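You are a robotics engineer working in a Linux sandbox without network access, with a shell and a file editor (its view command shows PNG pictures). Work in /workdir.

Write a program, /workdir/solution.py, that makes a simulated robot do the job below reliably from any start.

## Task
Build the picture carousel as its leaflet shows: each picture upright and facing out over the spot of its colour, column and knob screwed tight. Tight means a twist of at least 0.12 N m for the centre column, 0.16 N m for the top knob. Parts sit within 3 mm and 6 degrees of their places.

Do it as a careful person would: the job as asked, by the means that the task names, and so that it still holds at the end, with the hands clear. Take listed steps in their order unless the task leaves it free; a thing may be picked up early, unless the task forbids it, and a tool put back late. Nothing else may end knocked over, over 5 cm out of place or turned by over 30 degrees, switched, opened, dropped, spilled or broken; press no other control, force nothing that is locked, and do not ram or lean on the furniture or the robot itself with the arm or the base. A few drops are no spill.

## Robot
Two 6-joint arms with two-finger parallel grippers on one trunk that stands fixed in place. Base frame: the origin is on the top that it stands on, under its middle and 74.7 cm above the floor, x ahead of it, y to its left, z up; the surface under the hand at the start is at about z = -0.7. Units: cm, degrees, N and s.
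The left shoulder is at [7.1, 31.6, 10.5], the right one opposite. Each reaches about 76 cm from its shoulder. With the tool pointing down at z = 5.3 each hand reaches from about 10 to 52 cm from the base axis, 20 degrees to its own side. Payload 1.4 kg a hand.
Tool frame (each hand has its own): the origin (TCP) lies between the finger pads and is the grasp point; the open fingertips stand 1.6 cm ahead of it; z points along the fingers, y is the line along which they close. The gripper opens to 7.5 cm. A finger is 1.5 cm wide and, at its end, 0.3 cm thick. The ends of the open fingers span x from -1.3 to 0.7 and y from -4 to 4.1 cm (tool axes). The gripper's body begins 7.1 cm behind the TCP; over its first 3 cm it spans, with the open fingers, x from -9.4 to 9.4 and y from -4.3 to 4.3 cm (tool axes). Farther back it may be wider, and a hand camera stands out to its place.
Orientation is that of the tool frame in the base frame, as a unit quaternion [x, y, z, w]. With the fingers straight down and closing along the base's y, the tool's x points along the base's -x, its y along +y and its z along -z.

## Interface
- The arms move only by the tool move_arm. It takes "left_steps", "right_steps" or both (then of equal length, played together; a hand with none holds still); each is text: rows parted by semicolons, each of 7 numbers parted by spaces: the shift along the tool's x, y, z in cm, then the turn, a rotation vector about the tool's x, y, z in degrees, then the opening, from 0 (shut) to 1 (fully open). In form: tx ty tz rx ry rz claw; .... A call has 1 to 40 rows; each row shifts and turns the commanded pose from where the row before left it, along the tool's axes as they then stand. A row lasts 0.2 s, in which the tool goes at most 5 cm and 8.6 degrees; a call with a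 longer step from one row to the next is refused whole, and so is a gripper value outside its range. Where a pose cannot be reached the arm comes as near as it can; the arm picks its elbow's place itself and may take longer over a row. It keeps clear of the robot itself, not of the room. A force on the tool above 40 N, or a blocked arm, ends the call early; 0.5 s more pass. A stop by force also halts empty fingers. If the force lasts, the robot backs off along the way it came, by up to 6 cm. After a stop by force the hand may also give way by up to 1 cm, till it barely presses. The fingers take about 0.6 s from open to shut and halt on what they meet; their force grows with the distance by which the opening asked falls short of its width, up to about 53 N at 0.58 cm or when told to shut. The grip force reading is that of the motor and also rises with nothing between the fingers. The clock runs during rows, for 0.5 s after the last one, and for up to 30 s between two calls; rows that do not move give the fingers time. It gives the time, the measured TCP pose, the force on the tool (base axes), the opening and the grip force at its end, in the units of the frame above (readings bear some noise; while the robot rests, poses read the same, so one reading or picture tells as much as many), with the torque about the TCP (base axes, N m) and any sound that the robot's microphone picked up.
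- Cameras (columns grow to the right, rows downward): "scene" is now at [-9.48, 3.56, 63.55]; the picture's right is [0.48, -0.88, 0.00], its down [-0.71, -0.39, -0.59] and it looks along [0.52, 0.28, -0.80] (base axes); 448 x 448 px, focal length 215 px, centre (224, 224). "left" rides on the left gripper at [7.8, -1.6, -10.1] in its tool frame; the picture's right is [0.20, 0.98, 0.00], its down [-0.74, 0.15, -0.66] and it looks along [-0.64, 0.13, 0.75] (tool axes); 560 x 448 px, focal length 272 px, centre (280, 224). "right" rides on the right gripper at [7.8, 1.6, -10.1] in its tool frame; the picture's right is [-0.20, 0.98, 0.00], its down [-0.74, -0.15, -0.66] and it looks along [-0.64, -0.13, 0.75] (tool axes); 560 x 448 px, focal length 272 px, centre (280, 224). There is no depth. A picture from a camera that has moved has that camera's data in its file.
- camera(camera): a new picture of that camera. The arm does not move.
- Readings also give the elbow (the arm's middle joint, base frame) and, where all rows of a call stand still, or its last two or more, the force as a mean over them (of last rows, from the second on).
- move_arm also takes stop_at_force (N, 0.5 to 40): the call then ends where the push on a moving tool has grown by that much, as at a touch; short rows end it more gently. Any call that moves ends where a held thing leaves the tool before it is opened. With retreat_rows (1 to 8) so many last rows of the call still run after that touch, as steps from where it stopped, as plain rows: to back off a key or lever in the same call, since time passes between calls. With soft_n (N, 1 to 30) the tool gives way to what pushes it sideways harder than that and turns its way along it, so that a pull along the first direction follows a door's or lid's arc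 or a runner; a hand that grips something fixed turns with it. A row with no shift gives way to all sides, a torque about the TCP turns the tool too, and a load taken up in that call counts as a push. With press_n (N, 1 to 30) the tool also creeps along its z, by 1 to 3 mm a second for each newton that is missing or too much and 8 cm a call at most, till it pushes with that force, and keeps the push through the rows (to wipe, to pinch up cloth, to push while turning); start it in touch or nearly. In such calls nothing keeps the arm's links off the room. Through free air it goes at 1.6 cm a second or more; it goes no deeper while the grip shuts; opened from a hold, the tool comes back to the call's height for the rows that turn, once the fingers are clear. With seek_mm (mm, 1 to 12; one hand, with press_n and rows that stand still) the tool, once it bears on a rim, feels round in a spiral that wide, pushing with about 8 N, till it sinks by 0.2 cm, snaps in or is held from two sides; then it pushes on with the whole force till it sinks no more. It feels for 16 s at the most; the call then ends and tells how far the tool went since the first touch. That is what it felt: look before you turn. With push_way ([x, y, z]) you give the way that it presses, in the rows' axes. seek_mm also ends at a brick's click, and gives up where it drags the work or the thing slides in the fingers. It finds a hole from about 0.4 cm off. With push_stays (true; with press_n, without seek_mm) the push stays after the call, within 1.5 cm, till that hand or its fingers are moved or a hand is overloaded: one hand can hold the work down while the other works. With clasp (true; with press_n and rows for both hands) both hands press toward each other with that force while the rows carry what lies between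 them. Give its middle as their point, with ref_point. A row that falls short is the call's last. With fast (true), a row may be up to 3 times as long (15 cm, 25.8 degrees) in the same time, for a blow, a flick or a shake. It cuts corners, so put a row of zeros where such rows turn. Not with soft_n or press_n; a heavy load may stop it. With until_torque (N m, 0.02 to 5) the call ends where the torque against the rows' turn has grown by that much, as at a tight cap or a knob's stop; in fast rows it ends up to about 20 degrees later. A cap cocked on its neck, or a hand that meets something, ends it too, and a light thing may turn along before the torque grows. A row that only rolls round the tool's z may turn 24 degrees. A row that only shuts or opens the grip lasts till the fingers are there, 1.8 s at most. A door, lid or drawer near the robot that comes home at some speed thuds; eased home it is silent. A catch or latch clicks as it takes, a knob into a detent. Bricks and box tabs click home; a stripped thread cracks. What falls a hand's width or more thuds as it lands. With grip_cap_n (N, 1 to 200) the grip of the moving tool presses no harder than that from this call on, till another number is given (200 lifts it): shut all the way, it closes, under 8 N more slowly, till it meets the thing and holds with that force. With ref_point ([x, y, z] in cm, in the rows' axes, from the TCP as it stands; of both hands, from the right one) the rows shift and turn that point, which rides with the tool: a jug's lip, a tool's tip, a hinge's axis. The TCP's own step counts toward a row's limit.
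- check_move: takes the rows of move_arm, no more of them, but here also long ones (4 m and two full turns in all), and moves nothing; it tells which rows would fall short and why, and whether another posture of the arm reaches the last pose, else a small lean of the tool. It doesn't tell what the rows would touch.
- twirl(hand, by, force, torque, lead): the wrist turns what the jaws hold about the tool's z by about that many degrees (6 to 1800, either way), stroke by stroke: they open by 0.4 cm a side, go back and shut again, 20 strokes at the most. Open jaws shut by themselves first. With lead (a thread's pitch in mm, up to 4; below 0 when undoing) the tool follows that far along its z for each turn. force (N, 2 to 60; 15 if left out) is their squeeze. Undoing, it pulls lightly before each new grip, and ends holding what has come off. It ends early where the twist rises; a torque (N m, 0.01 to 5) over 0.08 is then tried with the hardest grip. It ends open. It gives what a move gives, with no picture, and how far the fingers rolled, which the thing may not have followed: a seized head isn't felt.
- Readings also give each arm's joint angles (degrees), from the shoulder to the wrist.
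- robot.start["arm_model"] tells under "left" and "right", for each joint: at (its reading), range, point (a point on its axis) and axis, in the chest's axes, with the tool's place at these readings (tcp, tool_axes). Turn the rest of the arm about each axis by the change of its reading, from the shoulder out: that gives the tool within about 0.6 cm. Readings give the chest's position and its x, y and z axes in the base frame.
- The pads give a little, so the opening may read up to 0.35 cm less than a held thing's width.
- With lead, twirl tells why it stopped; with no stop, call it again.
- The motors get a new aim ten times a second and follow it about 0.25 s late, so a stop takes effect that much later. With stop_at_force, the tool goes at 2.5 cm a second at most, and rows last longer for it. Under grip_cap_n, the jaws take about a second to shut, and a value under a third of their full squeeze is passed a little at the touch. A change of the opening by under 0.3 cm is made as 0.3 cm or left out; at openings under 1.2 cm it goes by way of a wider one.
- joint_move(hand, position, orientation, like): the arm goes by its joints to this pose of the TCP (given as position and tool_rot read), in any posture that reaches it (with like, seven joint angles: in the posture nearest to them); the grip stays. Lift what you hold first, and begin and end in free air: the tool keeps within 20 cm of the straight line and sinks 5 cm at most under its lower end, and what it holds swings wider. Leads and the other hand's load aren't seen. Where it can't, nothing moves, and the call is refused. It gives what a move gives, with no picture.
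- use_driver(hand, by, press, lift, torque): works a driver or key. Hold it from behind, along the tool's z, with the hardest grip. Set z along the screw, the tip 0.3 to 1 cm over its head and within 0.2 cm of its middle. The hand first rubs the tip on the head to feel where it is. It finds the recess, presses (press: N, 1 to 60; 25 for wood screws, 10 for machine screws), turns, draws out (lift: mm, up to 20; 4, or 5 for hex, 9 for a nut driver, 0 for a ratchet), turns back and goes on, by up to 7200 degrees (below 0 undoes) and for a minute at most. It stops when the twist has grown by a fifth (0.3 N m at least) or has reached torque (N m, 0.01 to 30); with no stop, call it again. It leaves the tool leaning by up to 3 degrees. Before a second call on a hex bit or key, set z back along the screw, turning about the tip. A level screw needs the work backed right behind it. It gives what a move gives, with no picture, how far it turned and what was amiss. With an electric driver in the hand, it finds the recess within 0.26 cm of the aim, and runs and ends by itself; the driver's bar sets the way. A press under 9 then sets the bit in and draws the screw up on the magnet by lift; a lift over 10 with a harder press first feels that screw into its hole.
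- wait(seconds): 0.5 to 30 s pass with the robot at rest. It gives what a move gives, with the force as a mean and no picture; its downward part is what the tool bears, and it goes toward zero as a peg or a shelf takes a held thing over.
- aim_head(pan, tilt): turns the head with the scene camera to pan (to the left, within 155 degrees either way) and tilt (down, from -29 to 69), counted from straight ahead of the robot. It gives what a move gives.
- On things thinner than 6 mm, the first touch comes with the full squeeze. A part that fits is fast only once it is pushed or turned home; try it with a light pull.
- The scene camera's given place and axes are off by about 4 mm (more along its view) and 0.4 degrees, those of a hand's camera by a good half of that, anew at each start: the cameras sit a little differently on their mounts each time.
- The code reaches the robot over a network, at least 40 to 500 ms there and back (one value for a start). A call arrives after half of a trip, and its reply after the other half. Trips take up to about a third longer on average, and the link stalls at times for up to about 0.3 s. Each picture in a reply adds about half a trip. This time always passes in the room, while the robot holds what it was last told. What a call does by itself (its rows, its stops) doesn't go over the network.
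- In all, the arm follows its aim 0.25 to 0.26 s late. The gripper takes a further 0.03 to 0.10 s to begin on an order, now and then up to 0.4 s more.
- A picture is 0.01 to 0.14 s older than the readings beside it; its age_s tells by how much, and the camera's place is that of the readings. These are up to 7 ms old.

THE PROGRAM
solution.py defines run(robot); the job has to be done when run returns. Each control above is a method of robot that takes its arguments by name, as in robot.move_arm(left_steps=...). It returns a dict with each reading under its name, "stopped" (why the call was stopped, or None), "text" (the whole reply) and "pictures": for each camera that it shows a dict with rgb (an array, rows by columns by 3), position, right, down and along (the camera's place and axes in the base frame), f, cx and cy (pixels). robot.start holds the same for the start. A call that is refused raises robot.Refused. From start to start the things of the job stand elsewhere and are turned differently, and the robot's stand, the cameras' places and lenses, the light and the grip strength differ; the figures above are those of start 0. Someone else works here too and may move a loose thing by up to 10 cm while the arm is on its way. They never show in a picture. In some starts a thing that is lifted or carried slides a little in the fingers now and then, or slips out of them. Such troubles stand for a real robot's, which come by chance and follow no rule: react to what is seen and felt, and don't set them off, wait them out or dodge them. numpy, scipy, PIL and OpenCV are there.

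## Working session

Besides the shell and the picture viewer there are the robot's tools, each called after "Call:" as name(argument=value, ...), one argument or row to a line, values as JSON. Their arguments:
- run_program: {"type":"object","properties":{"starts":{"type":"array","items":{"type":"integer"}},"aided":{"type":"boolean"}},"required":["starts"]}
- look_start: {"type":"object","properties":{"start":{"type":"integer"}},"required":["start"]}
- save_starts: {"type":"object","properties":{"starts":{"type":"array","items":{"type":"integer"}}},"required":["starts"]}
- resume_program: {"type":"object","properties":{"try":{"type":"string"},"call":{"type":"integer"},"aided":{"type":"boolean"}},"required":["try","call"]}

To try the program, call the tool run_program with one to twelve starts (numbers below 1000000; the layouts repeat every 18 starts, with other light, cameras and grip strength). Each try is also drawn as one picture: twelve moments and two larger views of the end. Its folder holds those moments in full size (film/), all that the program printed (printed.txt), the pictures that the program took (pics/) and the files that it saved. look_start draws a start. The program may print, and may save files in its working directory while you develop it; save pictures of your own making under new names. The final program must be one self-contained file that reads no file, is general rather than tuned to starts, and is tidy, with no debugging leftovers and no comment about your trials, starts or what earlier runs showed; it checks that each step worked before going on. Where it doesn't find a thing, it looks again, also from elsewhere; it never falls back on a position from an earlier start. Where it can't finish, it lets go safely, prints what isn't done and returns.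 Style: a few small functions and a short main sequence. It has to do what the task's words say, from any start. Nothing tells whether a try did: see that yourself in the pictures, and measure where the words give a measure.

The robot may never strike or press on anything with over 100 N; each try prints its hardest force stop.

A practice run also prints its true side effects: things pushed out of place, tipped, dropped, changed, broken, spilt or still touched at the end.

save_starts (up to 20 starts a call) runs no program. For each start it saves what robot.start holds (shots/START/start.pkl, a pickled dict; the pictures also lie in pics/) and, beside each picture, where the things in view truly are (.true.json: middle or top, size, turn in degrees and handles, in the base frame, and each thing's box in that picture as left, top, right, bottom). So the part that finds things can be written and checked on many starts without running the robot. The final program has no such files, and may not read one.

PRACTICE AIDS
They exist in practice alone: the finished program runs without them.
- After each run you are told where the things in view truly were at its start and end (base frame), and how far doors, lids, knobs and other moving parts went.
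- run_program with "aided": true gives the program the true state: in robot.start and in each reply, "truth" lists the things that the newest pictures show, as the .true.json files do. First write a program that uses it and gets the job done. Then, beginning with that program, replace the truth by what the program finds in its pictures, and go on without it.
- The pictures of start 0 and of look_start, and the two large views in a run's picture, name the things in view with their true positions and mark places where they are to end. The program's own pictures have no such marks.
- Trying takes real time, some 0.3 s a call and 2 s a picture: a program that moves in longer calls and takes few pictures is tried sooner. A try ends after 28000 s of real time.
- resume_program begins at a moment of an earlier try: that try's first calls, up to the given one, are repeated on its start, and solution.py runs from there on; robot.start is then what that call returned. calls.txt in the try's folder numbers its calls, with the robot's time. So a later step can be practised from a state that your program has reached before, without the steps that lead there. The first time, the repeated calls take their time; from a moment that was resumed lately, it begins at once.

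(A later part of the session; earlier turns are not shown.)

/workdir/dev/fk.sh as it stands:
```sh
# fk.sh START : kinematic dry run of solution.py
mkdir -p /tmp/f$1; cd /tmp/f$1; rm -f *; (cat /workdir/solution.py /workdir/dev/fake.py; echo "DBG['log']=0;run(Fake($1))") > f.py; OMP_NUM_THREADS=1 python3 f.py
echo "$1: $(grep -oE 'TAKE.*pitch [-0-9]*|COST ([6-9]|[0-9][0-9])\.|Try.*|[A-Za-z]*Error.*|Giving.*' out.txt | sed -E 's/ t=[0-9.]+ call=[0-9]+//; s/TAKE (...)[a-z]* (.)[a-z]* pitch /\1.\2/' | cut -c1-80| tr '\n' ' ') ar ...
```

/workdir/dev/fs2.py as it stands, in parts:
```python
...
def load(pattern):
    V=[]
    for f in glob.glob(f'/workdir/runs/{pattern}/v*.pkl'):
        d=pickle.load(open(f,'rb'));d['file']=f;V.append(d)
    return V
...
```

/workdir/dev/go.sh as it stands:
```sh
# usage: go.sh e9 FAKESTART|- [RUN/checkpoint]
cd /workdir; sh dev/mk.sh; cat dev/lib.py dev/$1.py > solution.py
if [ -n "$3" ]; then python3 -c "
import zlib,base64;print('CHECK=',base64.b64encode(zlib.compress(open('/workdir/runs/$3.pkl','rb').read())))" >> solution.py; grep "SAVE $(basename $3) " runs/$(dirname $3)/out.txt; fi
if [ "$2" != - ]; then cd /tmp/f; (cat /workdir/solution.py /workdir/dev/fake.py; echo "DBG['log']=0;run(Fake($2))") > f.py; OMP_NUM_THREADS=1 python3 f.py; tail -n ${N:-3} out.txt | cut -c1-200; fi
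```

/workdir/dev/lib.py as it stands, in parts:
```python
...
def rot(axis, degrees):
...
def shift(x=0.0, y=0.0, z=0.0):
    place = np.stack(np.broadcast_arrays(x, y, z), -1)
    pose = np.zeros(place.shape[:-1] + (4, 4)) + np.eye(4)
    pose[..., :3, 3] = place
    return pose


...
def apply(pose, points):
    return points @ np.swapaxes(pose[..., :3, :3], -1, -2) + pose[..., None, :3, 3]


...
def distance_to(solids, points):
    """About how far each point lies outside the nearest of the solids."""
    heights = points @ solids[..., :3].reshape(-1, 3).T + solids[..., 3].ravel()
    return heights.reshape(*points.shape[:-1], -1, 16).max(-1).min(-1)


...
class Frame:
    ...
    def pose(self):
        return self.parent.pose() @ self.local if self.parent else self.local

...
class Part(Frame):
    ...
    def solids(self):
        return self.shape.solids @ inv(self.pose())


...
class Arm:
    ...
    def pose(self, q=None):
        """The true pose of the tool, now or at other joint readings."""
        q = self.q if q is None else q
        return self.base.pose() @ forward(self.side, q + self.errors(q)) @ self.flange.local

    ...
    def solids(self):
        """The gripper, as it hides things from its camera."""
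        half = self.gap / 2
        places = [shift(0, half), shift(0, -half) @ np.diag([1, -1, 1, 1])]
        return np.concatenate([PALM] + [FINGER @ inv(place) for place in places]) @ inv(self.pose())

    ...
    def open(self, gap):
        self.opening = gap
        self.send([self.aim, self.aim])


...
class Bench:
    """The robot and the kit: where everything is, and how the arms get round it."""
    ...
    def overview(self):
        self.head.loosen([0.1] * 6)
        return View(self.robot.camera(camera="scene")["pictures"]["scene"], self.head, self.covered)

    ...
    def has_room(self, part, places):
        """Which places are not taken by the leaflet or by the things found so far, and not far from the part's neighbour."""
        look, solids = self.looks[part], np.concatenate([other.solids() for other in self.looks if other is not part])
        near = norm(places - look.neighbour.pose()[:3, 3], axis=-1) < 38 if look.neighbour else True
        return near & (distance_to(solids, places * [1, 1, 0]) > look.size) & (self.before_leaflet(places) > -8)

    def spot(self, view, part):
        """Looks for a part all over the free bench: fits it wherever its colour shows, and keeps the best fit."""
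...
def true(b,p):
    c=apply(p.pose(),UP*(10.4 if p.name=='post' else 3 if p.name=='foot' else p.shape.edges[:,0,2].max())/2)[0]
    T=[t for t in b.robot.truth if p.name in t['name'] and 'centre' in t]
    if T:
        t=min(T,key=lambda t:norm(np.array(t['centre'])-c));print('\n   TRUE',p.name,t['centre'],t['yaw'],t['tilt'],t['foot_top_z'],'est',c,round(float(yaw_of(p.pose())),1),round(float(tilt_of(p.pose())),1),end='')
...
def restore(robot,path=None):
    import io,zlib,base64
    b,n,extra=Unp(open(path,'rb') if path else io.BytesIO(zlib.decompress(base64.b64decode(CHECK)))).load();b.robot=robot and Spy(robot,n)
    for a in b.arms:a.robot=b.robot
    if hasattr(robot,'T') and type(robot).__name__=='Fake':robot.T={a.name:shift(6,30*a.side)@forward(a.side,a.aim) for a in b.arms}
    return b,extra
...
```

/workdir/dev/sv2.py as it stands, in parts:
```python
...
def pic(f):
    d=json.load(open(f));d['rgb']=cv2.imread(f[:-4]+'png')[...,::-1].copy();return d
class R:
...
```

```bash
cd /workdir; cat src/g_hand.py; sh dev/go.sh e13 -; time sh dev/fk.sh 9
```

```text
# ---------------------------------------------------------------- taking and placing

# For each part: its width in the fingers, the height of the fingertips on it, the length of finger that
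# touches it, and the directions from which it can be taken.
GRIPS = {"glide": (1.4, 0.45, 0.65, range(0, 360, 15)), "turntable": (2.8, 1.75, 1.4, range(0, 360, 15)),
         "column": (2.2, 4.7, 2.0, range(0, 360, 45)), "post": (1.9, 7.6, 2.0, range(0, 360, 60)),
         "picture": (0.3, 6.4, 2.2, (90, 270)), "roof": (2.7, 0.8, 1.0, range(30, 360, 60)),
         "collar": (2.1, 0.05, 0.7, range(0, 360, 15)), "knob": (2.6, 0.4, 1.4, range(0, 360, 15))}
SUBSETS = np.array([joints for joints in np.ndindex(2, 1, 2, 2, 2, 2)][1:], bool)


def pad_of(part):
    """The point between the fingers, in the tool's frame, that holds this part."""
    length = GRIPS[part.name][2]
    return np.array([0.45 - 0.33 * length, 0, 1.55 - length / 2])


def grasp_of(part, direction, pitch):
    """The pose of the tool on the part, with the fingers closing along this direction."""
    _, tips, length, _ = GRIPS[part.name]
    height = tips + length / 2 * np.cos(np.radians(pitch)) + 0.4 * abs(np.sin(np.radians(pitch)))
    return shift(0, 0, height) @ rot("z", direction - 90) @ rot("y", 180 - pitch) @ shift(*-pad_of(part))


def gap_for(part):
    return GRIPS[part.name][0] + 1.7


def overlap(part):
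    """How far the fingers reach down over the part."""
    return part.shape.edges[:, 0, 2].max() - GRIPS[part.name][1]


def crowding(bench, arm, q, part):
    """A cost for bringing the hand down to these joint angles so close to other things that it may brush them."""
    way = lifted(arm, q, [0.9 * (GRIPS[part.name][1] < 2), 3, 6])
    gaps = gap_for(part), 0.7 * GRIPS[part.name][0]
    lack = 0.15 - min(bench.clearance(arm, way, gap, part.family() + [bench.other(arm)]).min() for gap in gaps)
    return 0 if lack < 0 else 5 + 20 * lack if lack < 0.9 else np.inf


def plan(bench, part, seats, depth):
    """The cheapest way to bring the part into one of the seats: cost, arm, grasp and the seat's number."""
    direction, pitch = np.reshape(np.meshgrid(GRIPS[part.name][3], np.arange(-30, 70, 2.5 if part.shape is PICTURE else 5)), (2, -1))
    grasps, plans, holders = grasp_of(part, direction, pitch), [], [arm for arm in bench.arms if arm.held is part]
    if holders:
        grasps, pitch = inv(part.pose()) @ holders[0].pose()[None], 0
    starts, ends = part.pose() @ grasps, seats[:, None] @ grasps
    for arm in holders or bench.arms:
        take, give, above = arm.solve(starts), arm.solve(ends), arm.solve(shift(0, 0, max(depth, min(overlap(part), 3))) @ ends)
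        cost = effort(take) + np.maximum(effort(give), effort(above)) + ((pitch - 8) / 25) ** 2
        if part.shape is PICTURE:  # the arm is most exact across its own plane
            cost += (give[..., 5] / 18) ** 2
        cost += 4 * blindness(bench, arm, shift(0, 0, 2) @ starts, apply(part.pose(), at_height(ring(4, 1), GRIPS[part.name][1])), [part])
        for row, seat in zip(cost, shift(0, 0, depth + 0.1) @ seats):
            row += 3 * blindness(bench, arm, shift(0, 0, 1) @ seat @ grasps, apply(seat, at_height(ring(4, 1), 0)), [part])
        checked_take, checked_give = np.zeros(len(grasps), bool), np.zeros(cost.shape, bool)
        while np.isfinite(cost.min()):
            seat, grasp = np.unravel_index(cost.argmin(), cost.shape)
            if not checked_take[grasp]:
                cost[:, grasp] += crowding(bench, arm, take[grasp], part)
                checked_take[grasp] = True
            elif not checked_give[seat, grasp]:
                alike = norm(give - give[seat, grasp], axis=-1) < 1
                cost[alike] += crowding(bench, arm, give[seat, grasp], part)
                checked_give |= alike
            else:
                plans.append((cost[seat, grasp], arm, grasps[grasp], seat))
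                break
    return min(plans, key=lambda option: option[0], default=None)


def landing(arm, target, point, tolerance):
    """Where the shoulder alone would set a point of the tool down, compared with its place at the target.

    Gives the joint angles there, the miss in units of the tolerance, and the best changes of the other joints.
    The tolerance is given along the pads, across them and upward.
    """
    q, wanted = arm.q.copy(), apply(target, point)[0]
    for _ in range(4):
        place = apply(arm.pose(q), point)[0]
        ways = arm.joint_twists(q, place)
        q[1] += (wanted[2] - place[2]) / ways[2, 1]
    scale = adjoint(rot("z", 90 - yaw_of(target @ rot("z", 90)))) / np.c_[tolerance]
    miss = scale @ np.r_[wanted - place, to_twist(target @ inv(arm.pose(q)))[3:]]
    ways = scale @ (ways - np.outer(ways[:, 1], ways[2] / ways[2, 1]))
    steps = np.linalg.pinv(ways * SUBSETS[:, None]) @ miss * SUBSETS
    risk = ((miss - steps @ ways.T) ** 2).sum(1) + 0.15 * SUBSETS @ (norm(ways, axis=0) * SCATTER) ** 2
    risk += 10 * (((miss - steps @ ways.T) ** 2).sum(1) > 0.7)
    return q, norm(miss), steps[risk.argmin()]


def line_up(arm, sight, height, tolerance):
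    """Hovers so that lowering the shoulder alone hits the target. `sight` looks and gives target and point."""
    for attempt in range(6):
        target, point = sight()
        for trims in range(5):
            q, miss, steps = landing(arm, target, point, tolerance)
            above = apply(arm.pose(arm.q + steps), point)[0, 2] - apply(target, point)[0, 2]
            high = abs(above - height - 0.2) > 0.6
            if miss < (0.8 if trims else 1 + 0.2 * attempt) and not high:
                break
            arm.trim(lifted(arm, arm.q + steps, (height - above) * high), (steps != 0) | (SHOULDER * high > 0))
        if trims == 0:
            return q
    raise Trouble("the " + arm.name + " hand could not be lined up")


def is_gripped(arm, part):
    return arm.gap > 0.1 and abs(arm.gap - GRIPS[part.name][0]) < 0.3


def grip(arm, part):
    """Shuts the fingers on the part and checks that it is between them."""
    arm.open(0)
    if not is_gripped(arm, part):
        raise Missing(part)


def track(view, part):
    """Fits a part where it should be; if it fits clearly better nearby, it has been pushed or has slid there."""
    held = part.parent and not isinstance(part.parent, Part)
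    if held and part.shape is PICTURE:
        frame, upsets = part.parent, [([0, 0, 0, 0.1, 0, 0.1], 0, 0)]
    elif held:
        frame, margin = part.parent, 0.3 if part.shape is GLIDE else 0.04 if part.shape.period else 0.1
        upsets = [([0.02, 0, 0.02, 0.1, 0.3, 0.1], 0, 1), ([0.3, 0, 0.6, 0.5, 6, 1], margin, 1), ([0.5, 0, 1, 1, 14, 8], margin + 0.08, 0.6)]
    else:
        frame, loose = part, not part.parent or part.parent.shape is TRAY
        upsets = [(sliding(0.05, 1.5), 0, 1), (sliding(0.6 if part.parent else 1.2, 8), 0.12, 0.7),
                  (sliding(4, 8 * bool(part.shape.period)), 0.22, 0.5 * loose)]
    best, likeliest, covariance = 0.32, upsets[0][0], part.belief.covariance.copy()
    for doubt, margin, enough in upsets:
        frame.loosen(doubt)
        if best < enough and (score := view.match(part)[0] - margin) > best:
            best, likeliest = score, doubt
        part.belief.covariance = covariance.copy()
    frame.loosen(likeliest)
    return view.fit(part, part.shape.least)


def reach(bench, arm, part, grasp):
    """Brings the fingers round the part, steering by the hand's camera, and shuts them."""
    def sight():
        view, before = bench.look(arm), part.local
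        if part.parent and not track(view, part.parent) and view.match(part)[0] < 0.6:
            raise Missing(part.parent)
        if not track(view, part):
            raise Missing(part)
        for twin in bench.parts:  # a search may have come upon one of the same kind
            if twin is not part and twin.shape is part.shape and norm((twin.pose() - part.pose())[:3, 3]) < 1:
                twin.local = before
        return part.pose() @ grasp, pad_of(part)

    arm.opening = FULL_GAP * 0.75
    bench.travel(arm, lifted(arm, arm.solve(part.pose() @ grasp), overlap(part) + 3))
    q = line_up(arm, sight, overlap(part) + 1.2, [0.15, 0.15, 1, 2.5, 2.5, 2.5 if len(GRIPS[part.name][3]) < 9 else 10])
    arm.open(gap_for(part))
    for _ in range(5):
        arm.trim(q, SHOULDER > 0)
        if abs(arm.pose()[2, 3] - arm.pose(q)[2, 3]) < 0.2 * GRIPS[part.name][2]:
            break
    view = bench.look(arm)
    for thing in filter(None, (part.parent, part)):
        view.fit(thing)
    grip(arm, part)


def hold(arm, part):
    """From here on the part rides with the hand, whose fingers have centred and squared it."""
    arm.held, arm.in_step, part.origin = part, False, (part.parent, part.local, arm.q)
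    arm.grip.put(arm, shift(*pad_of(part)), [0.02, 0.04, 0.02, 0.7, 0.1, 1.5] if part.shape is PICTURE else [0.06, 0.04, 0.06, 0.7, 2, 1.5])
    pads, directions = inv(part.pose()) @ arm.grip.pose(), np.array(GRIPS[part.name][3])
    closing = yaw_of(pads @ rot("z", 90))
    square = rot("z", (directions[abs(wrap(directions - closing)).argmin()] if len(directions) < 9 else closing) - 90)
    pads = inv(square) @ pads
    pads = square @ shift(pads[0, 3], 0, pads[2, 3]) @ rot("y", np.degrees(np.arctan2(pads[0, 2], pads[2, 2])))
    part.put(arm.grip, inv(pads), np.zeros(6))


def straight(arm, motion):
    """Joint angles along a straight motion of the tool, which leans outward where wrist or elbow near their stops."""
    twist = to_twist(inv(arm.pose()) @ motion @ arm.pose())
    poses = arm.pose() @ np.array([to_pose(share * twist) for share in np.linspace(0, 1, int(norm(twist[:3]) / 1.5) + 2)[1:]])
    axis = arm.joint_twists(arm.q, np.zeros(3))[3:, 3]
    for _ in range(12):
        q = arm.solve(poses)
        lean = np.maximum(q[:, 3] - HIGHEST[3] - 1, LOWEST[2] - q[:, 2]).clip(0) / 3
        poses[:, :3, :3] = Rotation.from_rotvec(np.outer(-lean, axis), degrees=True).as_matrix() @ poses[:, :3, :3]
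    return list(q)


def follow_slide(view, picture):
    """A held picture is seen edge-on, so that only the rounded end of its near edge shows whether it has slid."""
    side, heights = np.sign((inv(picture.pose()) @ view.camera.pose())[0, 3]), np.arange(5, -4, -0.05)
    slide = heights[view.end_of_colour(apply(picture.pose(), np.outer(heights, UP) + [2.8 * side, 0, 0]))] - 0.4
    if -3 < slide < -0.5:
        picture.local = picture.local @ shift(0, 0, slide)


def check_hold(view, arm):
    if not is_gripped(arm, arm.held) or not track(view, arm.held):
        raise Trouble(f"the {arm.held.name} has slipped")
    if arm.held.shape is PICTURE:
        follow_slide(view, arm.held)


def watch(bench, arm, base):
    """Measures the held part and, unless that hides it, the base."""
    view = bench.look(arm)
    if len(view.visible_edges(base)) > 20 and not track(view, base):
        raise Missing(base)
    check_hold(view, arm)
    return view


def offer(bench, arm, base, mouth, tolerance, amend=lambda view: np.eye(4)):
    """Lines the held part's underside up over this pose on the base. Gives the joint angles at the touch."""
    def sight():
        amendment = amend(watch(bench, arm, base))
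        in_hand = inv(arm.pose()) @ arm.held.pose()
        return base.pose() @ mouth @ amendment @ inv(in_hand), in_hand[:3, 3]

    return line_up(arm, sight, 1.0, tolerance)


def height_over(part, pose):
    return (inv(pose) @ part.pose())[2, 3]


def feel(arm, mouth, depth):
    """Drags the held part to and fro across the mouth with a light push, till it sinks in by this depth."""
    part, drag = arm.held, 0.8
    for spot in ring(13, 0.3)[np.arange(0, 49, 7) % 13]:
        height = height_over(part, mouth)
        if height < -depth or norm((mouth - part.pose())[:2, 3]) > 0.8:
            break
        goal = mouth @ shift(*spot, min(height, 0.1) - 0.25)
        way, q = unit((goal - part.pose())[:3, 3] * [1, 1, 0]), arm.solve(goal @ inv(part.pose()) @ arm.pose())
        aim = q + arm.strain(q, goal[:3, 3], drag * way - 1.3 * UP) + 0.8 * STICTION * np.clip((q - arm.q) / 0.2, -1, 1)
        arm.send(np.linspace(arm.aim, aim, 4)[1:])
        drag = np.clip(drag + 1.3 * (goal - part.pose())[:3, 3] @ way, 0, 2)


def dip(arm, q, depth):
    """Lowers the shoulder alone, bit by bit, to this depth under q or till the held part bears on something."""
    push = arm.strain(q, arm.pose(q)[:3, 3], -1.5 * UP)
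    for sink in np.linspace(0, depth, int(depth / 0.45) + 2)[1:]:
        aim, height = np.where(SHOULDER, lifted(arm, q, -sink) + arm.lag + push, arm.steady()), arm.pose()[2, 3]
        arm.send([arm.steady(), aim, aim], 0.1)
        skid = (arm.pose(q) @ inv(arm.pose()) @ arm.held.pose() - arm.held.pose())[:2, 3]
        if arm.pose()[2, 3] > height - 0.12 or norm(skid) > 0.35 + 0.2 * sink:
            return


def touch(part, base, rim):
    """Tells the filter that the held part rests at the height of this pose on the base."""
    base.loosen([0, 0, 0.15, 0, 0, 0])
    part.parent.loosen([0.1, 0, 0.1, 0, 0, 0])
    jacobian = (adjoint(inv(part.pose())) @ (part.jacobian() - base.jacobian()))[2:3]
    spread = jacobian @ part.belief.covariance @ jacobian.T
    part.belief.update([-height_over(part, base.pose() @ rim)], np.eye(1) / 0.03 ** 2, jacobian, spread)


def press(arm, force, rounds=2):
    """Pushes straight down with this force, while all joints are rocked out of their friction."""
    middle = arm.q + arm.strain(arm.q, arm.pose()[:3, 3], -force * UP)
    signs = np.array([[1, 1, -1, 1, 1, 1], [-1, 1, -1, 1, -1, -1], [-1, -1, 1, -1, -1, 1], [1, -1, 1, -1, 1, -1]] * rounds)
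    arm.send([(arm.aim + middle) / 2, middle] + [middle + STICTION * sign for sign in signs] + [middle] * 2)


def let_go(arm, part):
    arm.held, arm.in_step = None, False
    arm.send([arm.q] * 2)
    arm.open(gap_for(part))
    way = straight(arm, shift(0, 0, overlap(part) + 0.5))
    arm.move(way + [lifted(arm, way[-1], 2)], 0.4)
9: gli.l10 gli.l10 gli.l10 tur.l10 col.l55 col.l15 col.l15 col.l15 pos.l40 col.l15 pos.l50 pos.l50 col.l15 col.l15 pos.l55 col.l15 col.l15 pos.l55 col.l15 pos.l65 col.l15 pic.l22 col.l15 pic.l22 col.l15 pic.l22 col.l15 pic.l22 col.l15 pic.l22 col.l15 pic.l22 roo.l20 col.l20 kno.l25  arcs  s 11 s 19 s 8 s 1 s 15
real	1m5.357s
user	1m3.580s
sys	0m1.317s
```

```bash
cd /workdir; cat dev/sv2.py; cat dev/e13.py; cat dev/mk.sh; cat dev/s.sh; nproc
```

```text
from lib import *
import glob,json,os,re,sys
def pic(f):
    d=json.load(open(f));d['rgb']=cv2.imread(f[:-4]+'png')[...,::-1].copy();return d
class R:
    def __init__(s,p):s.start=pickle.load(open(f'../shots/0/start.pkl','rb'));s.start['pictures']['scene']=p
    def camera(s,camera):return s.start
def one(d):
    try:ref,_=restore(None,d+'/cal.pkl')
    except Exception:return ''
    b=Bench(R(pic(sorted(glob.glob(d+'/pics/*scene.json'))[2])))
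    for a,r in zip(b.arms,ref.arms):a.q=a.aim=r.q
    v=b.overview();o=[];m0=v.match
    for p,t in zip(b.looks,ref.looks):
        L=[]
        def m(p):
            r=m0(p);L.append((norm((p.pose()-t.pose())[:2,3]),r[0]));return r
        v.match=m;ok=b.spot(v,p);S=L[1:24:2]
        good=[i for i,x in enumerate(S) if x[0]<3];e=norm((p.pose()-t.pose())[:2,3])
        g=max([x[1] for x in S if x[0]<3]+[0]);bad=max([x[1] for x in S if x[0]>=3]+[0])
        if not ok or e>3 or not good or good[0]>3 or g<b.looks[p].least+.06 or g<bad+.05:o.append(f"{p.name}{'' if ok else ' NO'} e{e:.0f} r{good[:1]} {g:.2f}/{bad:.2f}")
    return (d[-12:]+f'({int(d.split("start")[1])%18}) '+'; '.join(o)+'\n') if o else ''
if __name__=='__main__':
    from multiprocessing import Pool
    print(*Pool(2).map(one,sorted(glob.glob('../runs/03[3-9]*'))),sep='')

job=run
@guarded
def run(robot):job(Spy(robot))
cd /workdir/dev; cat ../src/[a-z]_*.py dbg0.py > lib.py
for d in /workdir/runs/$1*; do echo "$(basename $d): $(grep -oE 'TAKE [a-z]+|Trying again.*|Giving.*|The carousel is built|[A-Za-z]*Error.*|Trouble.*|Refused.*| ! .*' $d/out.txt | sed -E 's/TAKE (....)[a-z]*/\1/; s/Trying again, since the/~/' | cut -c1-110 | uniq -c | sed -E 's/^ *1 //; s/^ +//' | tr '\n' ' ')"; done
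2
```

```bash
cd /workdir; cat dev/dbg0.py | cut -c1-260; ls runs | tail -30
```

```text
import pickle,sys,time
np.set_printoptions(precision=2,suppress=True,linewidth=200)
def overlay(view,parts,sc=1.5):
    im=cv2.resize((255*(view.rgb/255.)**.75).astype(np.uint8),None,fx=sc,fy=sc,interpolation=cv2.INTER_CUBIC)
    for p in parts:
        e=view.visible_edges(p)
        for u in view.project(apply(inv(view.camera.pose())@p.pose(),e[:,0])):
            cv2.circle(im,tuple((((u+.5)*sc-.5)*16).round().astype(int).tolist()),14,(0,255,255),-1,cv2.LINE_AA,4)
    return im
class Spy:
    def __init__(s,robot,n=0): s.r=robot;s.n=n;s.start=robot.start;s.Refused=robot.Refused;s.pics=0;s.truth=[];s.t=0
    def __getattr__(s,k):
        if k.startswith('__'):raise AttributeError(k)
        f=getattr(s.r,k)
        def g(**kw):
            s.n+=1;r=f(**kw);s.t=r.get('time',s.t)
            if r.get('truth'):s.truth=r['truth'];s.watch()
            if k!='camera':
                for l in r['text'].split('\n'):
                    if l and not l.startswith(('time','left_','right_','chest','head')) and 'joints allow' not in l and 'stops so far' not in l:print('\n   !',k,l,end='')
            return r
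        return g
    def watch(s):
        for t in s.truth:
            if 'centre' in t and not any(k in t['name'] for k in ('glide','grooved')) and any(k in t['name'] for k in ('carousel','turnt','small','rack','tray','collar','knob','column')) and (t['centre'][2]-t['size'][2]/2<1.5 or 'turnt' in t['name']):
                o=DBG.get(t['name']);n=np.r_[t['centre'],t['yaw'],t['tilt']]
                if o is None or norm((o-n)[:3])>.25 or abs(wrap(o-n)[3:]).max()>3.5:
                    if o is not None and DBG.get('held','?') not in t['name']:print(' MOVED',t['name'].replace('small ',''),fm((n-o)[:3],1),round(wrap(n[3]-o[3])),'tilt',int(n[4]),end='')
                    DBG[t['name']]=n
    def __reduce__(s): return (int,())
DBG=dict(n=0)
def hook():
    sys.stdout=open('out.txt','w',buffering=1)
    i0,f0,m0=View.__init__,View.fit,View.match
    def init(s,*a):
        i0(s,*a);s.no=DBG['n'];DBG['n']+=1;s.done=[]
    def match(s,p):
        r=m0(s,p);s.last=r;return r
    def fit(s,p,*a):
        ok=f0(s,p,*a);s.done.append(p)
        tw=s.last[1][0] if s.last[1] else np.zeros(6)
        print(f'\n  #{s.no}' if len(s.done)==1 else ',',f'{p.name} {s.last[0]:.2f}{"" if ok else " NO"}',fm(tw,1) if ok and (norm(tw[:3])>.25 or norm(tw[3:])>1.5) else '',end='')
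        if ok and s.camera.parent and DBG.get('log',1):
            P=[o for o in p.belief.owners if isinstance(o,Part)];s.good=getattr(s,'good',[])+p.family()
            pickle.dump(dict(png=cv2.imencode('.png',s.rgb)[1],f=s.focal,c=s.centre,C=s.camera.pose(),parts=[(o.name,o.pose(),o.solids(),o in s.good) for o in P],hand=s.camera.parent.solids()),open(f'v{s.no}.pkl','wb'))
        cv2.imwrite(f'o{s.no}.jpg',overlay(s,s.done)[::(1 if s.camera.parent is None else -1),::(1 if s.camera.parent is None else -1),::-1]);return ok
    View.__init__,View.fit,View.match=init,fit,match
    def wrapf(name,after):
        f=globals()[name]
        def g(*a,**k):
            r=f(*a,**k);after(r,*a,**k);return r
        globals()[name]=g
    wrapf('landing',lambda r,arm,*a:print(f' m{r[1]:.1f}',end=''))
    wrapf('hold',lambda r,arm,p:DBG.update(held=p.name))
    wrapf('let_go',lambda *a,**k:DBG.update(held='?'))
    r0=reach
    def reach2(b,arm,p,g):
        print('\nTAKE',p.name,f't={b.robot.t} call={b.robot.n}',arm.name,'pitch',round(180-tilt_of(g)),arm.solve(p.pose()@g).round().astype(int).tolist(),end='');r0(b,arm,p,g)
    globals()['reach']=reach2
    o0=offer
    def offer2(b,arm,base,mouth,*a):
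        DBG.update(b=b,base=base,mouth=mouth);q=o0(b,arm,base,mouth,*a);where('hover',arm);return q
    globals()['offer']=offer2
    for n in ('dip','feel','press'):wrapf(n,lambda r,arm,*a,n=n:where(n,arm))
    wrapf('watch',lambda r,b,arm,base:rel(b,arm.held,base))
    wrapf('mount',lambda r,b,p,base,*a,**k:(rel(b,p,base),print(' DEV',fm(to_twist(inv(DBG['mouth']@shift(0,0,-FITS[p.name][0]))@p.local)),end=''),save(b,f'c{b.robot.n}')))
    wrapf('slot',lambda r,b,p,*a:(rel(b,p,b.turntable),print(' DEV',end=''),save(b,f'c{b.robot.n}')))
    wrapf('post_tops',lambda r,b,v,s,l:print(' GRV' if l<3 else ' SPREAD',fm((r-[[-3.305,0],[3.305,0]]).ravel()),end=''))
    wrapf('choose',lambda r,b,p,s,d:print(f'\nCOST {plan(b,p,s,d)[0]:.1f}',end='') if DBG.get('log',1)==0 else 0)
    wrapf('get_ready',lambda r,b:save(b,'cal'))
    wrapf('seek',lambda r,b,p:print('\nSEEK',r,fm(p.pose()[:3,3]),end=''))
    wrapf('screw',lambda r,b,p,*a,**k:(rel(b,p,b.turntable),save(b,f'c{b.robot.n}')))
    wrapf('stroke',lambda r,arm,way,f:print(f' s{len(way)}/{f:.0f}/{arm.reply[arm.name+"_contact_force"][2]:.0f}:{r}',end=''))
    wrapf('tell_colours',lambda r,*a:print('\ncolours',[int(x) for x in r.values()],end=''))
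    wrapf('turn_table',lambda r,b,d:print('\nTURNED',d,end=''))
    wrapf('height_over',lambda r,p,m:print(' ',fm((inv(m)@p.pose())[:3,3]),end='',sep=''))
    t0=Arm.trim
    def trim(s,goal,j):
        q=s.q.copy();t0(s,goal,j)
        if DBG.get('trim'):print('\n    want',fm(np.where(j,goal-q,0)),'got',fm(s.q-q),'lead',fm(s.aim-s.q),end='')
    Arm.trim=trim
    s0=Arm.get_in_step
    def gis(s):
        q=s.q.copy();s0(s)
        if abs(s.q-q).max()>1.2 or not s.in_step:print(' SYNC',s.in_step,fm(s.q-q,1),end='')
    Arm.get_in_step=gis
    wrapf('seen_height',lambda r,*a:print(f' SEEN {r:.2f}',end=''))
    wrapf('put_back',lambda r,*a:print(' PUTBACK',end=''))
    wrapf('is_fast',lambda r,*a:print(' FAST',r,end=''))
    fs=follow_slide
    def fs2(v,p):
        l=p.local;fs(v,p)
        if l is not p.local:print(' SLID',(inv(l)@p.local)[2,3].round(2),end='')
    globals()['follow_slide']=fs2
    wrapf('touch',lambda *a:print(' TOUCH',end=''))
    h0=View.hue
    View.hue=lambda s,p:(h:=h0(s,p),print(f' h{h:.0f}',end=''))[0]
    g0=grip
    def grip2(arm,p,*a,**k):
        T=inv(arm.pose())@p.pose();h=apply(inv(T),pad_of(p))[0,2];arm.held or print(' pad',h.round(2),fm((apply(T,h*UP)[0]-pad_of(p))[:2]),end='')
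        try:return g0(arm,p,*a,**k)
        finally:arm.held or print(' gap',arm.gap,end='')
    globals()['grip']=grip2
def true(b,p):
    c=apply(p.pose(),UP*(10.4 if p.name=='post' else 3 if p.name=='foot' else p.shape.edges[:,0,2].max())/2)[0]
    T=[t for t in b.robot.truth if p.name in t['name'] and 'centre' in t]
    if T:
        t=min(T,key=lambda t:norm(np.array(t['centre'])-c));print('\n   TRUE',p.name,t['centre'],t['yaw'],t['tilt'],t['foot_top_z'],'est',c,round(float(yaw_of(p.pose())),1),round(float(tilt_of(p.pose())),1),end='')
class Pk(pickle.Pickler):
    def persistent_id(s,o):
        if isinstance(o,type) and globals().get(o.__name__) is o and o.__module__==Pk.__module__:return o.__name__
        if isinstance(o,Shape):return [k for k,v in globals().items() if v is o][0]
class Unp(pickle.Unpickler):
    def persistent_load(s,n): return globals()[n]
def save(b,name,*extra):
    print('\nSAVE',name,'call',b.robot.n,'t',b.robot.t)
    with open(name+'.pkl','wb') as f:Pk(f).dump((b,b.robot.n,extra))
def restore(robot,path=None):
    import io,zlib,base64
    b,n,extra=Unp(open(path,'rb') if path else io.BytesIO(zlib.decompress(base64.b64decode(CHECK)))).load();b.robot=robot and Spy(robot,n)
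    for a in b.arms:a.robot=b.robot
    if hasattr(robot,'T') and type(robot).__name__=='Fake':robot.T={a.name:shift(6,30*a.side)@forward(a.side,a.aim) for a in b.arms}
    return b,extra
def guarded(f):
    def run(robot):
        import traceback
        hook()
        try:f(robot)
        except Exception:print(''.join(traceback.format_exc().splitlines(True)[-1:]),file=sys.stdout);traceback.print_exc(file=open('tb.txt','w'))
    return run
def fm(v,d=2):return '('+' '.join(f'{x:.{d}f}'.replace('0.','.') if abs(x)<1 else f'{x:.{d}f}' for x in v)+')'
def where(tag,arm):
    t=to_twist(inv(DBG['base'].pose()@DBG['mouth'])@arm.held.pose())
    print('\n  ' if tag in('hover','press') else '',tag,fm(t[:3]),fm(t[3:],0),'F',round(arm.reply[arm.name+'_contact_force'][2]),end='')
def truth_of(b,p):
    h=dict(post=10.4,foot=3,turntable=4.5).get(p.name,p.shape.edges[:,0,2].max());c=apply(p.pose(),UP*h/2)[0]
    T=[t for t in b.robot.truth if p.name in t['name'] and 'centre' in t and ('rack' in p.name)==('rack' in t['name'])]
    return c,min(T,key=lambda t:norm(np.array(t['centre'])-c),default=None)
def rel(b,p,base):
    (c,t),(c0,t0)=truth_of(b,p),truth_of(b,base)
    t0=DBG[base]=t0 or DBG.get(base)
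    if t and t0 and norm(t['centre']-c)<3:print(' ERR',fm(c-c0-t['centre']+t0['centre']),'z',round(t['centre'][2]-t['size'][2]/2-t0['centre'][2]+t0['size'][2]/2,2),'tilt',t['tilt'],t0['tilt'],end='')
035_start137
035_start138
035_start139
035_start141
035_start142
035_start143
036_start127
037_start9
038_start145
038_start146
038_start147
038_start150
038_start151
038_start152
038_start154
038_start157
038_start158
038_start160
038_start176
039_start153
039_start162
039_start166
039_start173
039_start177
039_start194
039_start27
039_start45
039_start63
039_start81
039_start99
```

```bash
cd /workdir; for r in 039_start166 039_start173 039_start194 039_start81; do echo == $r; awk '/fingers/{exit} {print}' runs/$r/out.txt | cut -c1-420; done
```

```text
== 039_start166

  #0 picture rack 0.65 (.0 .0 1.2 .0 -.3 -.0), tray 0.75 (.0 -.0 .7 -.0 -.2 .1), leaflet 0.88 (1.3 -5.7 1.7 2.7 1.3 -6.2)
  #1 picture rack 0.65 , turntable 0.65 (.0 .0 -.4 -.2 .1 -.0), roof 0.56 , post rack 0.69 (-.0 -.0 -.4 -.1 .0 .0), foot 0.60 (-.0 .0 -.2 -.0 .0 -2.7), tray 0.73 (-.0 -.0 .5 -.0 -.1 .0), column 0.36 NO 
  #3 column 0.52 (-5.0 1.2 1.9 -.2 -1.9 -13.9)
  #4 leaflet 0.94 (1.4 -5.7 1.7 2.9 .9 -6.2)
== 039_start173

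  #0 picture rack 0.58 (.0 -.0 .7 -.2 -.2 .0), tray 0.74 , leaflet 0.90 (.6 1.7 1.0 .8 1.3 -2.0)
  #1 picture rack 0.60 , turntable 0.61 (-.0 -.0 -.7 -.1 .1 -.1), roof 0.63 (.0 .0 -.4 .1 -.0 .0), post rack 0.69 (.0 .0 -.9 .0 .1 .0), foot 0.59 (.1 .1 -.9 -.0 .0 -.3), tray 0.74 (.0 .0 .3 .0 -.1 .0), column 0.39 NO 
  #2 column 0.67 
  #3 leaflet 0.94 (.2 1.7 1.1 .9 1.3 -1.7)
== 039_start194

  #0 picture rack 0.62 (-.0 .0 .3 .1 -.1 -.0), tray 0.69 (-.1 .0 .2 .0 -.2 .3), leaflet 0.88 (-3.0 3.0 -1.2 -4.5 .0 8.7)
  #1 picture rack 0.66 , turntable 0.65 (.0 .0 -.6 .0 .1 .0), roof 0.82 (-.0 .0 -.5 -.0 -.0 .0), post rack 0.52 , foot 0.78 (.0 -.0 -.7 -.0 .0 -.2), tray 0.76 (-.0 .0 .5 -.0 -.1 -.0), column 0.61 (.1 .0 -1.8 -.0 .0 3.4)
  #2 leaflet 0.89 (-1.5 3.7 -.9 -4.1 2.1 4.1)
== 039_start81

  #0 picture rack 0.52 (-.0 -.0 1.3 .3 -.6 -.0), tray 0.73 , leaflet 0.86 (-.1 7.1 -1.5 -3.8 .2 7.9)
  #1 picture rack 0.56 (-.0 -.1 .6 -.1 .0 -.0), turntable 0.64 (.0 .0 -1.0 -.1 .4 -.0), roof 0.64 (-.0 .0 -1.4 -.1 .0 -.1), post rack 0.57 (-.0 -.0 -1.4 -.2 -.1 -.1), foot 0.74 (.0 .0 -1.3 -.0 .1 -.2), tray 0.75 (-.0 -.0 .5 .0 -.0 -.0), column 0.68 (-1.7 -1.6 -2.7 -.1 .1 -6.1)
  #2 leaflet 0.86 (-.8 7.0 -1.0 -3.2 .2 8.6)
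```

```bash
cd /workdir/dev; python3 - <<'E'
from sv2 import *
for d in ['039_start194','038_start158','038_start176','039_start166','039_start173']:
    d='../runs/'+d
    ref,_=restore(None,d+'/cal.pkl')
    for k in (1,2):
        b=Bench(R(pic(sorted(glob.glob(d+'/pics/*scene.json'))[k])))
        for a,r in zip(b.arms,ref.arms):a.q=a.aim=r.q
        v=b.overview();m0=v.match
        for p in b.looks:
            L=[]
            def m(p):
                r=m0(p);L.append((p.pose()[:2,3].round().tolist(),round(r[0],2),bool(b.has_room(p,p.pose()[:3,3]))));return r
            v.match=m;ok=b.spot(v,p)
        print(d[-8:],k,ok,'ref',ref.column.pose()[:2,3].round(),'rack',ref.post_rack.pose()[:2,3].round(),' '.join(f'{x[0][0]:.0f},{x[0][1]:.0f}:{x[1]}{"" if x[2] else "x"}' for x in L[1::2]+L[-1:]))
E
```

```text
start194 1 True ref [45. 18.] rack [46.  1.] 46,19:0.58 54,-25:0.41 46,19:0.58 17,4:0.34x 39,-3:0.59 17,23:0.22x 21,-8:0.34x 59,-21:0.45 52,-25:0.26 52,7:0.53 24,-25:0.13x 22,-34:0.37x 46,19:0.6
start194 2 True ref [45. 18.] rack [46.  1.] 47,19:0.62 46,19:0.62 50,-24:0.21 49,-23:0.21 76,-33:0.45x 53,2:0.44 48,7:0.75x 58,-21:0.46 28,-29:0.21 28,-33:0.3x 45,7:0.71x 40,-3:0.58 47,19:0.62
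start158 1 True ref [45. 19.] rack [45.  2.] 46,20:0.59 49,-23:0.3 16,4:0.32x 16,23:0.22x 19,-7:0.43x 50,-18:0.35 52,3:0.52 48,-23:0.27 47,7:0.64x 37,6:0.54 46,20:0.6 30,-29:0.17 46,20:0.59
start158 2 True ref [45. 19.] rack [45.  2.] 46,19:0.63 50,-23:0.24 79,-36:0.4x 46,19:0.64 70,-30:0.41x 16,4:0.31x 54,8:0.46 57,-20:0.44 59,-2:0.31 20,-7:0.42x 57,4:0.42 40,6:0.5x 46,19:0.63
start176 1 True ref [44. 18.] rack [45.  1.] 45,18:0.65 77,-36:0.4x 45,18:0.64 73,-26:0.39x 53,-5:0.44 45,5:0.65x 79,-28:0.36x 44,0:0.64x 48,-4:0.75x 17,4:0.4x 61,-30:0.45 24,14:0.26x 45,18:0.67
start176 2 False ref [44. 18.] rack [45.  1.] 47,18:0.63 48,-24:0.19 49,-28:0.24 59,-28:0.54 58,-22:0.42 49,-4:0.77x 17,4:0.4x 18,4:0.38x 77,-27:0.29x 46,18:0.63 59,-28:0.54 58,7:0.4 52,-4:0.58
start166 1 False ref [51. 61.] rack [47. 51.] 31,64:0.35 76,25:0.34x 49,10:0.22x 70,25:0.31 57,65:0.48 28,59:0.4 61,31:0.41 49,18:0.44 41,43:0.41x 61,54:0.32 12,47:0.45 60,68:0.35 62,70:0.35
start166 2 False ref [51. 61.] rack [47. 51.] 47,10:0.13x 53,19:0.43 57,65:0.46 72,26:0.38 63,55:0.34 58,28:0.37 13,52:0.24x 22,42:0.34 55,50:0.48 18,64:0.28 11,48:0.2 46,45:0.45x 62,70:0.43
start173 1 False ref [47. 70.] rack [45. 58.] 74,35:0.35 53,77:0.2 17,56:0.32 52,18:0.21x 55,78:0.33 68,34:0.31 46,53:0.52x 58,29:0.4 47,55:0.54x 16,55:0.34 37,56:0.14 47,62:0.71x 52,59:0.45
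start173 2 True ref [47. 70.] rack [45. 58.] 57,18:0.37x 51,18:0.33x 51,74:0.47 73,36:0.33 46,68:0.47 55,59:0.47 21,53:0.24x 47,54:0.55x 65,68:0.33 58,29:0.41 55,37:0.4 35,50:0.17 55,78:0.49
```

```bash
cd /workdir/dev; python3 - <<'E'
from lib import *
import glob,json
for s in sorted(int(x.split('/')[-1]) for x in glob.glob('../shots/*')):
    T={}
    for f in glob.glob(f'../shots/{s}/pics/*.true.json'):
        d=json.load(open(f))
        for t in (d if isinstance(d,list) else d.get('things',[])):
            T[t['name']]=t
    if s==0:print(list(T))
    col=[t for n,t in T.items() if 'column' in n];rk=[t for n,t in T.items() if 'rack' in n and 'pict' not in n]
    if col and rk:
        c=np.array(col[0]['centre']);out=[]
        for n,t in T.items():
            if t is col[0] or 'centre' not in t or 'post' in n and 'rack' not in n:continue
            l=apply(inv(shift(*t['centre'])@rot('z',t['yaw'])),c)[0]
            dd=norm(np.maximum(abs(l[:2])-np.array(t['size'][:2])/2,0))
            if 0<dd<9:out.append(f'{n[-10:]} {dd:.1f}')
        print(s,out,end='; ')
E
```

```text
['carousel foot', 'turntable', 'grooved post', 'small red picture', 'small yellow picture', 'small green picture', 'small blue picture', 'small orange picture', 'small purple picture', 'carousel roof', 'brass collar']
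```

```bash
cd /workdir/dev; python3 - <<'E'
from lib import *
import glob,json
seen={}
for d in sorted(glob.glob('../runs/03[3-9]*')):
    try:ref,_=restore(None,d+'/cal.pkl')
    except Exception:continue
    s=int(d.split('start')[1])
    c=ref.column.pose()[:3,3]*[1,1,0]
    o=sorted((float(distance_to(p.solids(),c[None])[0]),p.name) for p in ref.looks if p is not ref.column)[0]
    seen.setdefault(s%18,[]).append(f'{o[0]:.1f}{o[1][:2]}')
for k in sorted(seen):print(k,*seen[k])
E
```

```text
0 2.8po 2.8po 2.8po 2.6po
1 6.6po 6.6po 6.5po 6.3po
2 4.3po 4.3po 4.3po
3 2.1po 2.0po 2.0po
4 -0.0po 3.4po 3.2po 3.0po
5 5.3po 5.3po
6 6.3po 6.3po 5.8po 6.5po
7 4.0po 3.8po
8 7.6po 7.7po 7.7po
9 5.9po 10.6ro 5.7po 5.9po 5.8po 24.2tr
10 2.5po 2.4po
11 6.1po 5.2po 4.8po 4.3po
12 5.3po 5.4po
13 4.8po 4.8po 4.7po
14 9.4po 9.4po 9.4po 9.4po
15 11.8po 12.1po
16 4.0po 4.1po 4.1po
17 4.8ro 4.9ro
```

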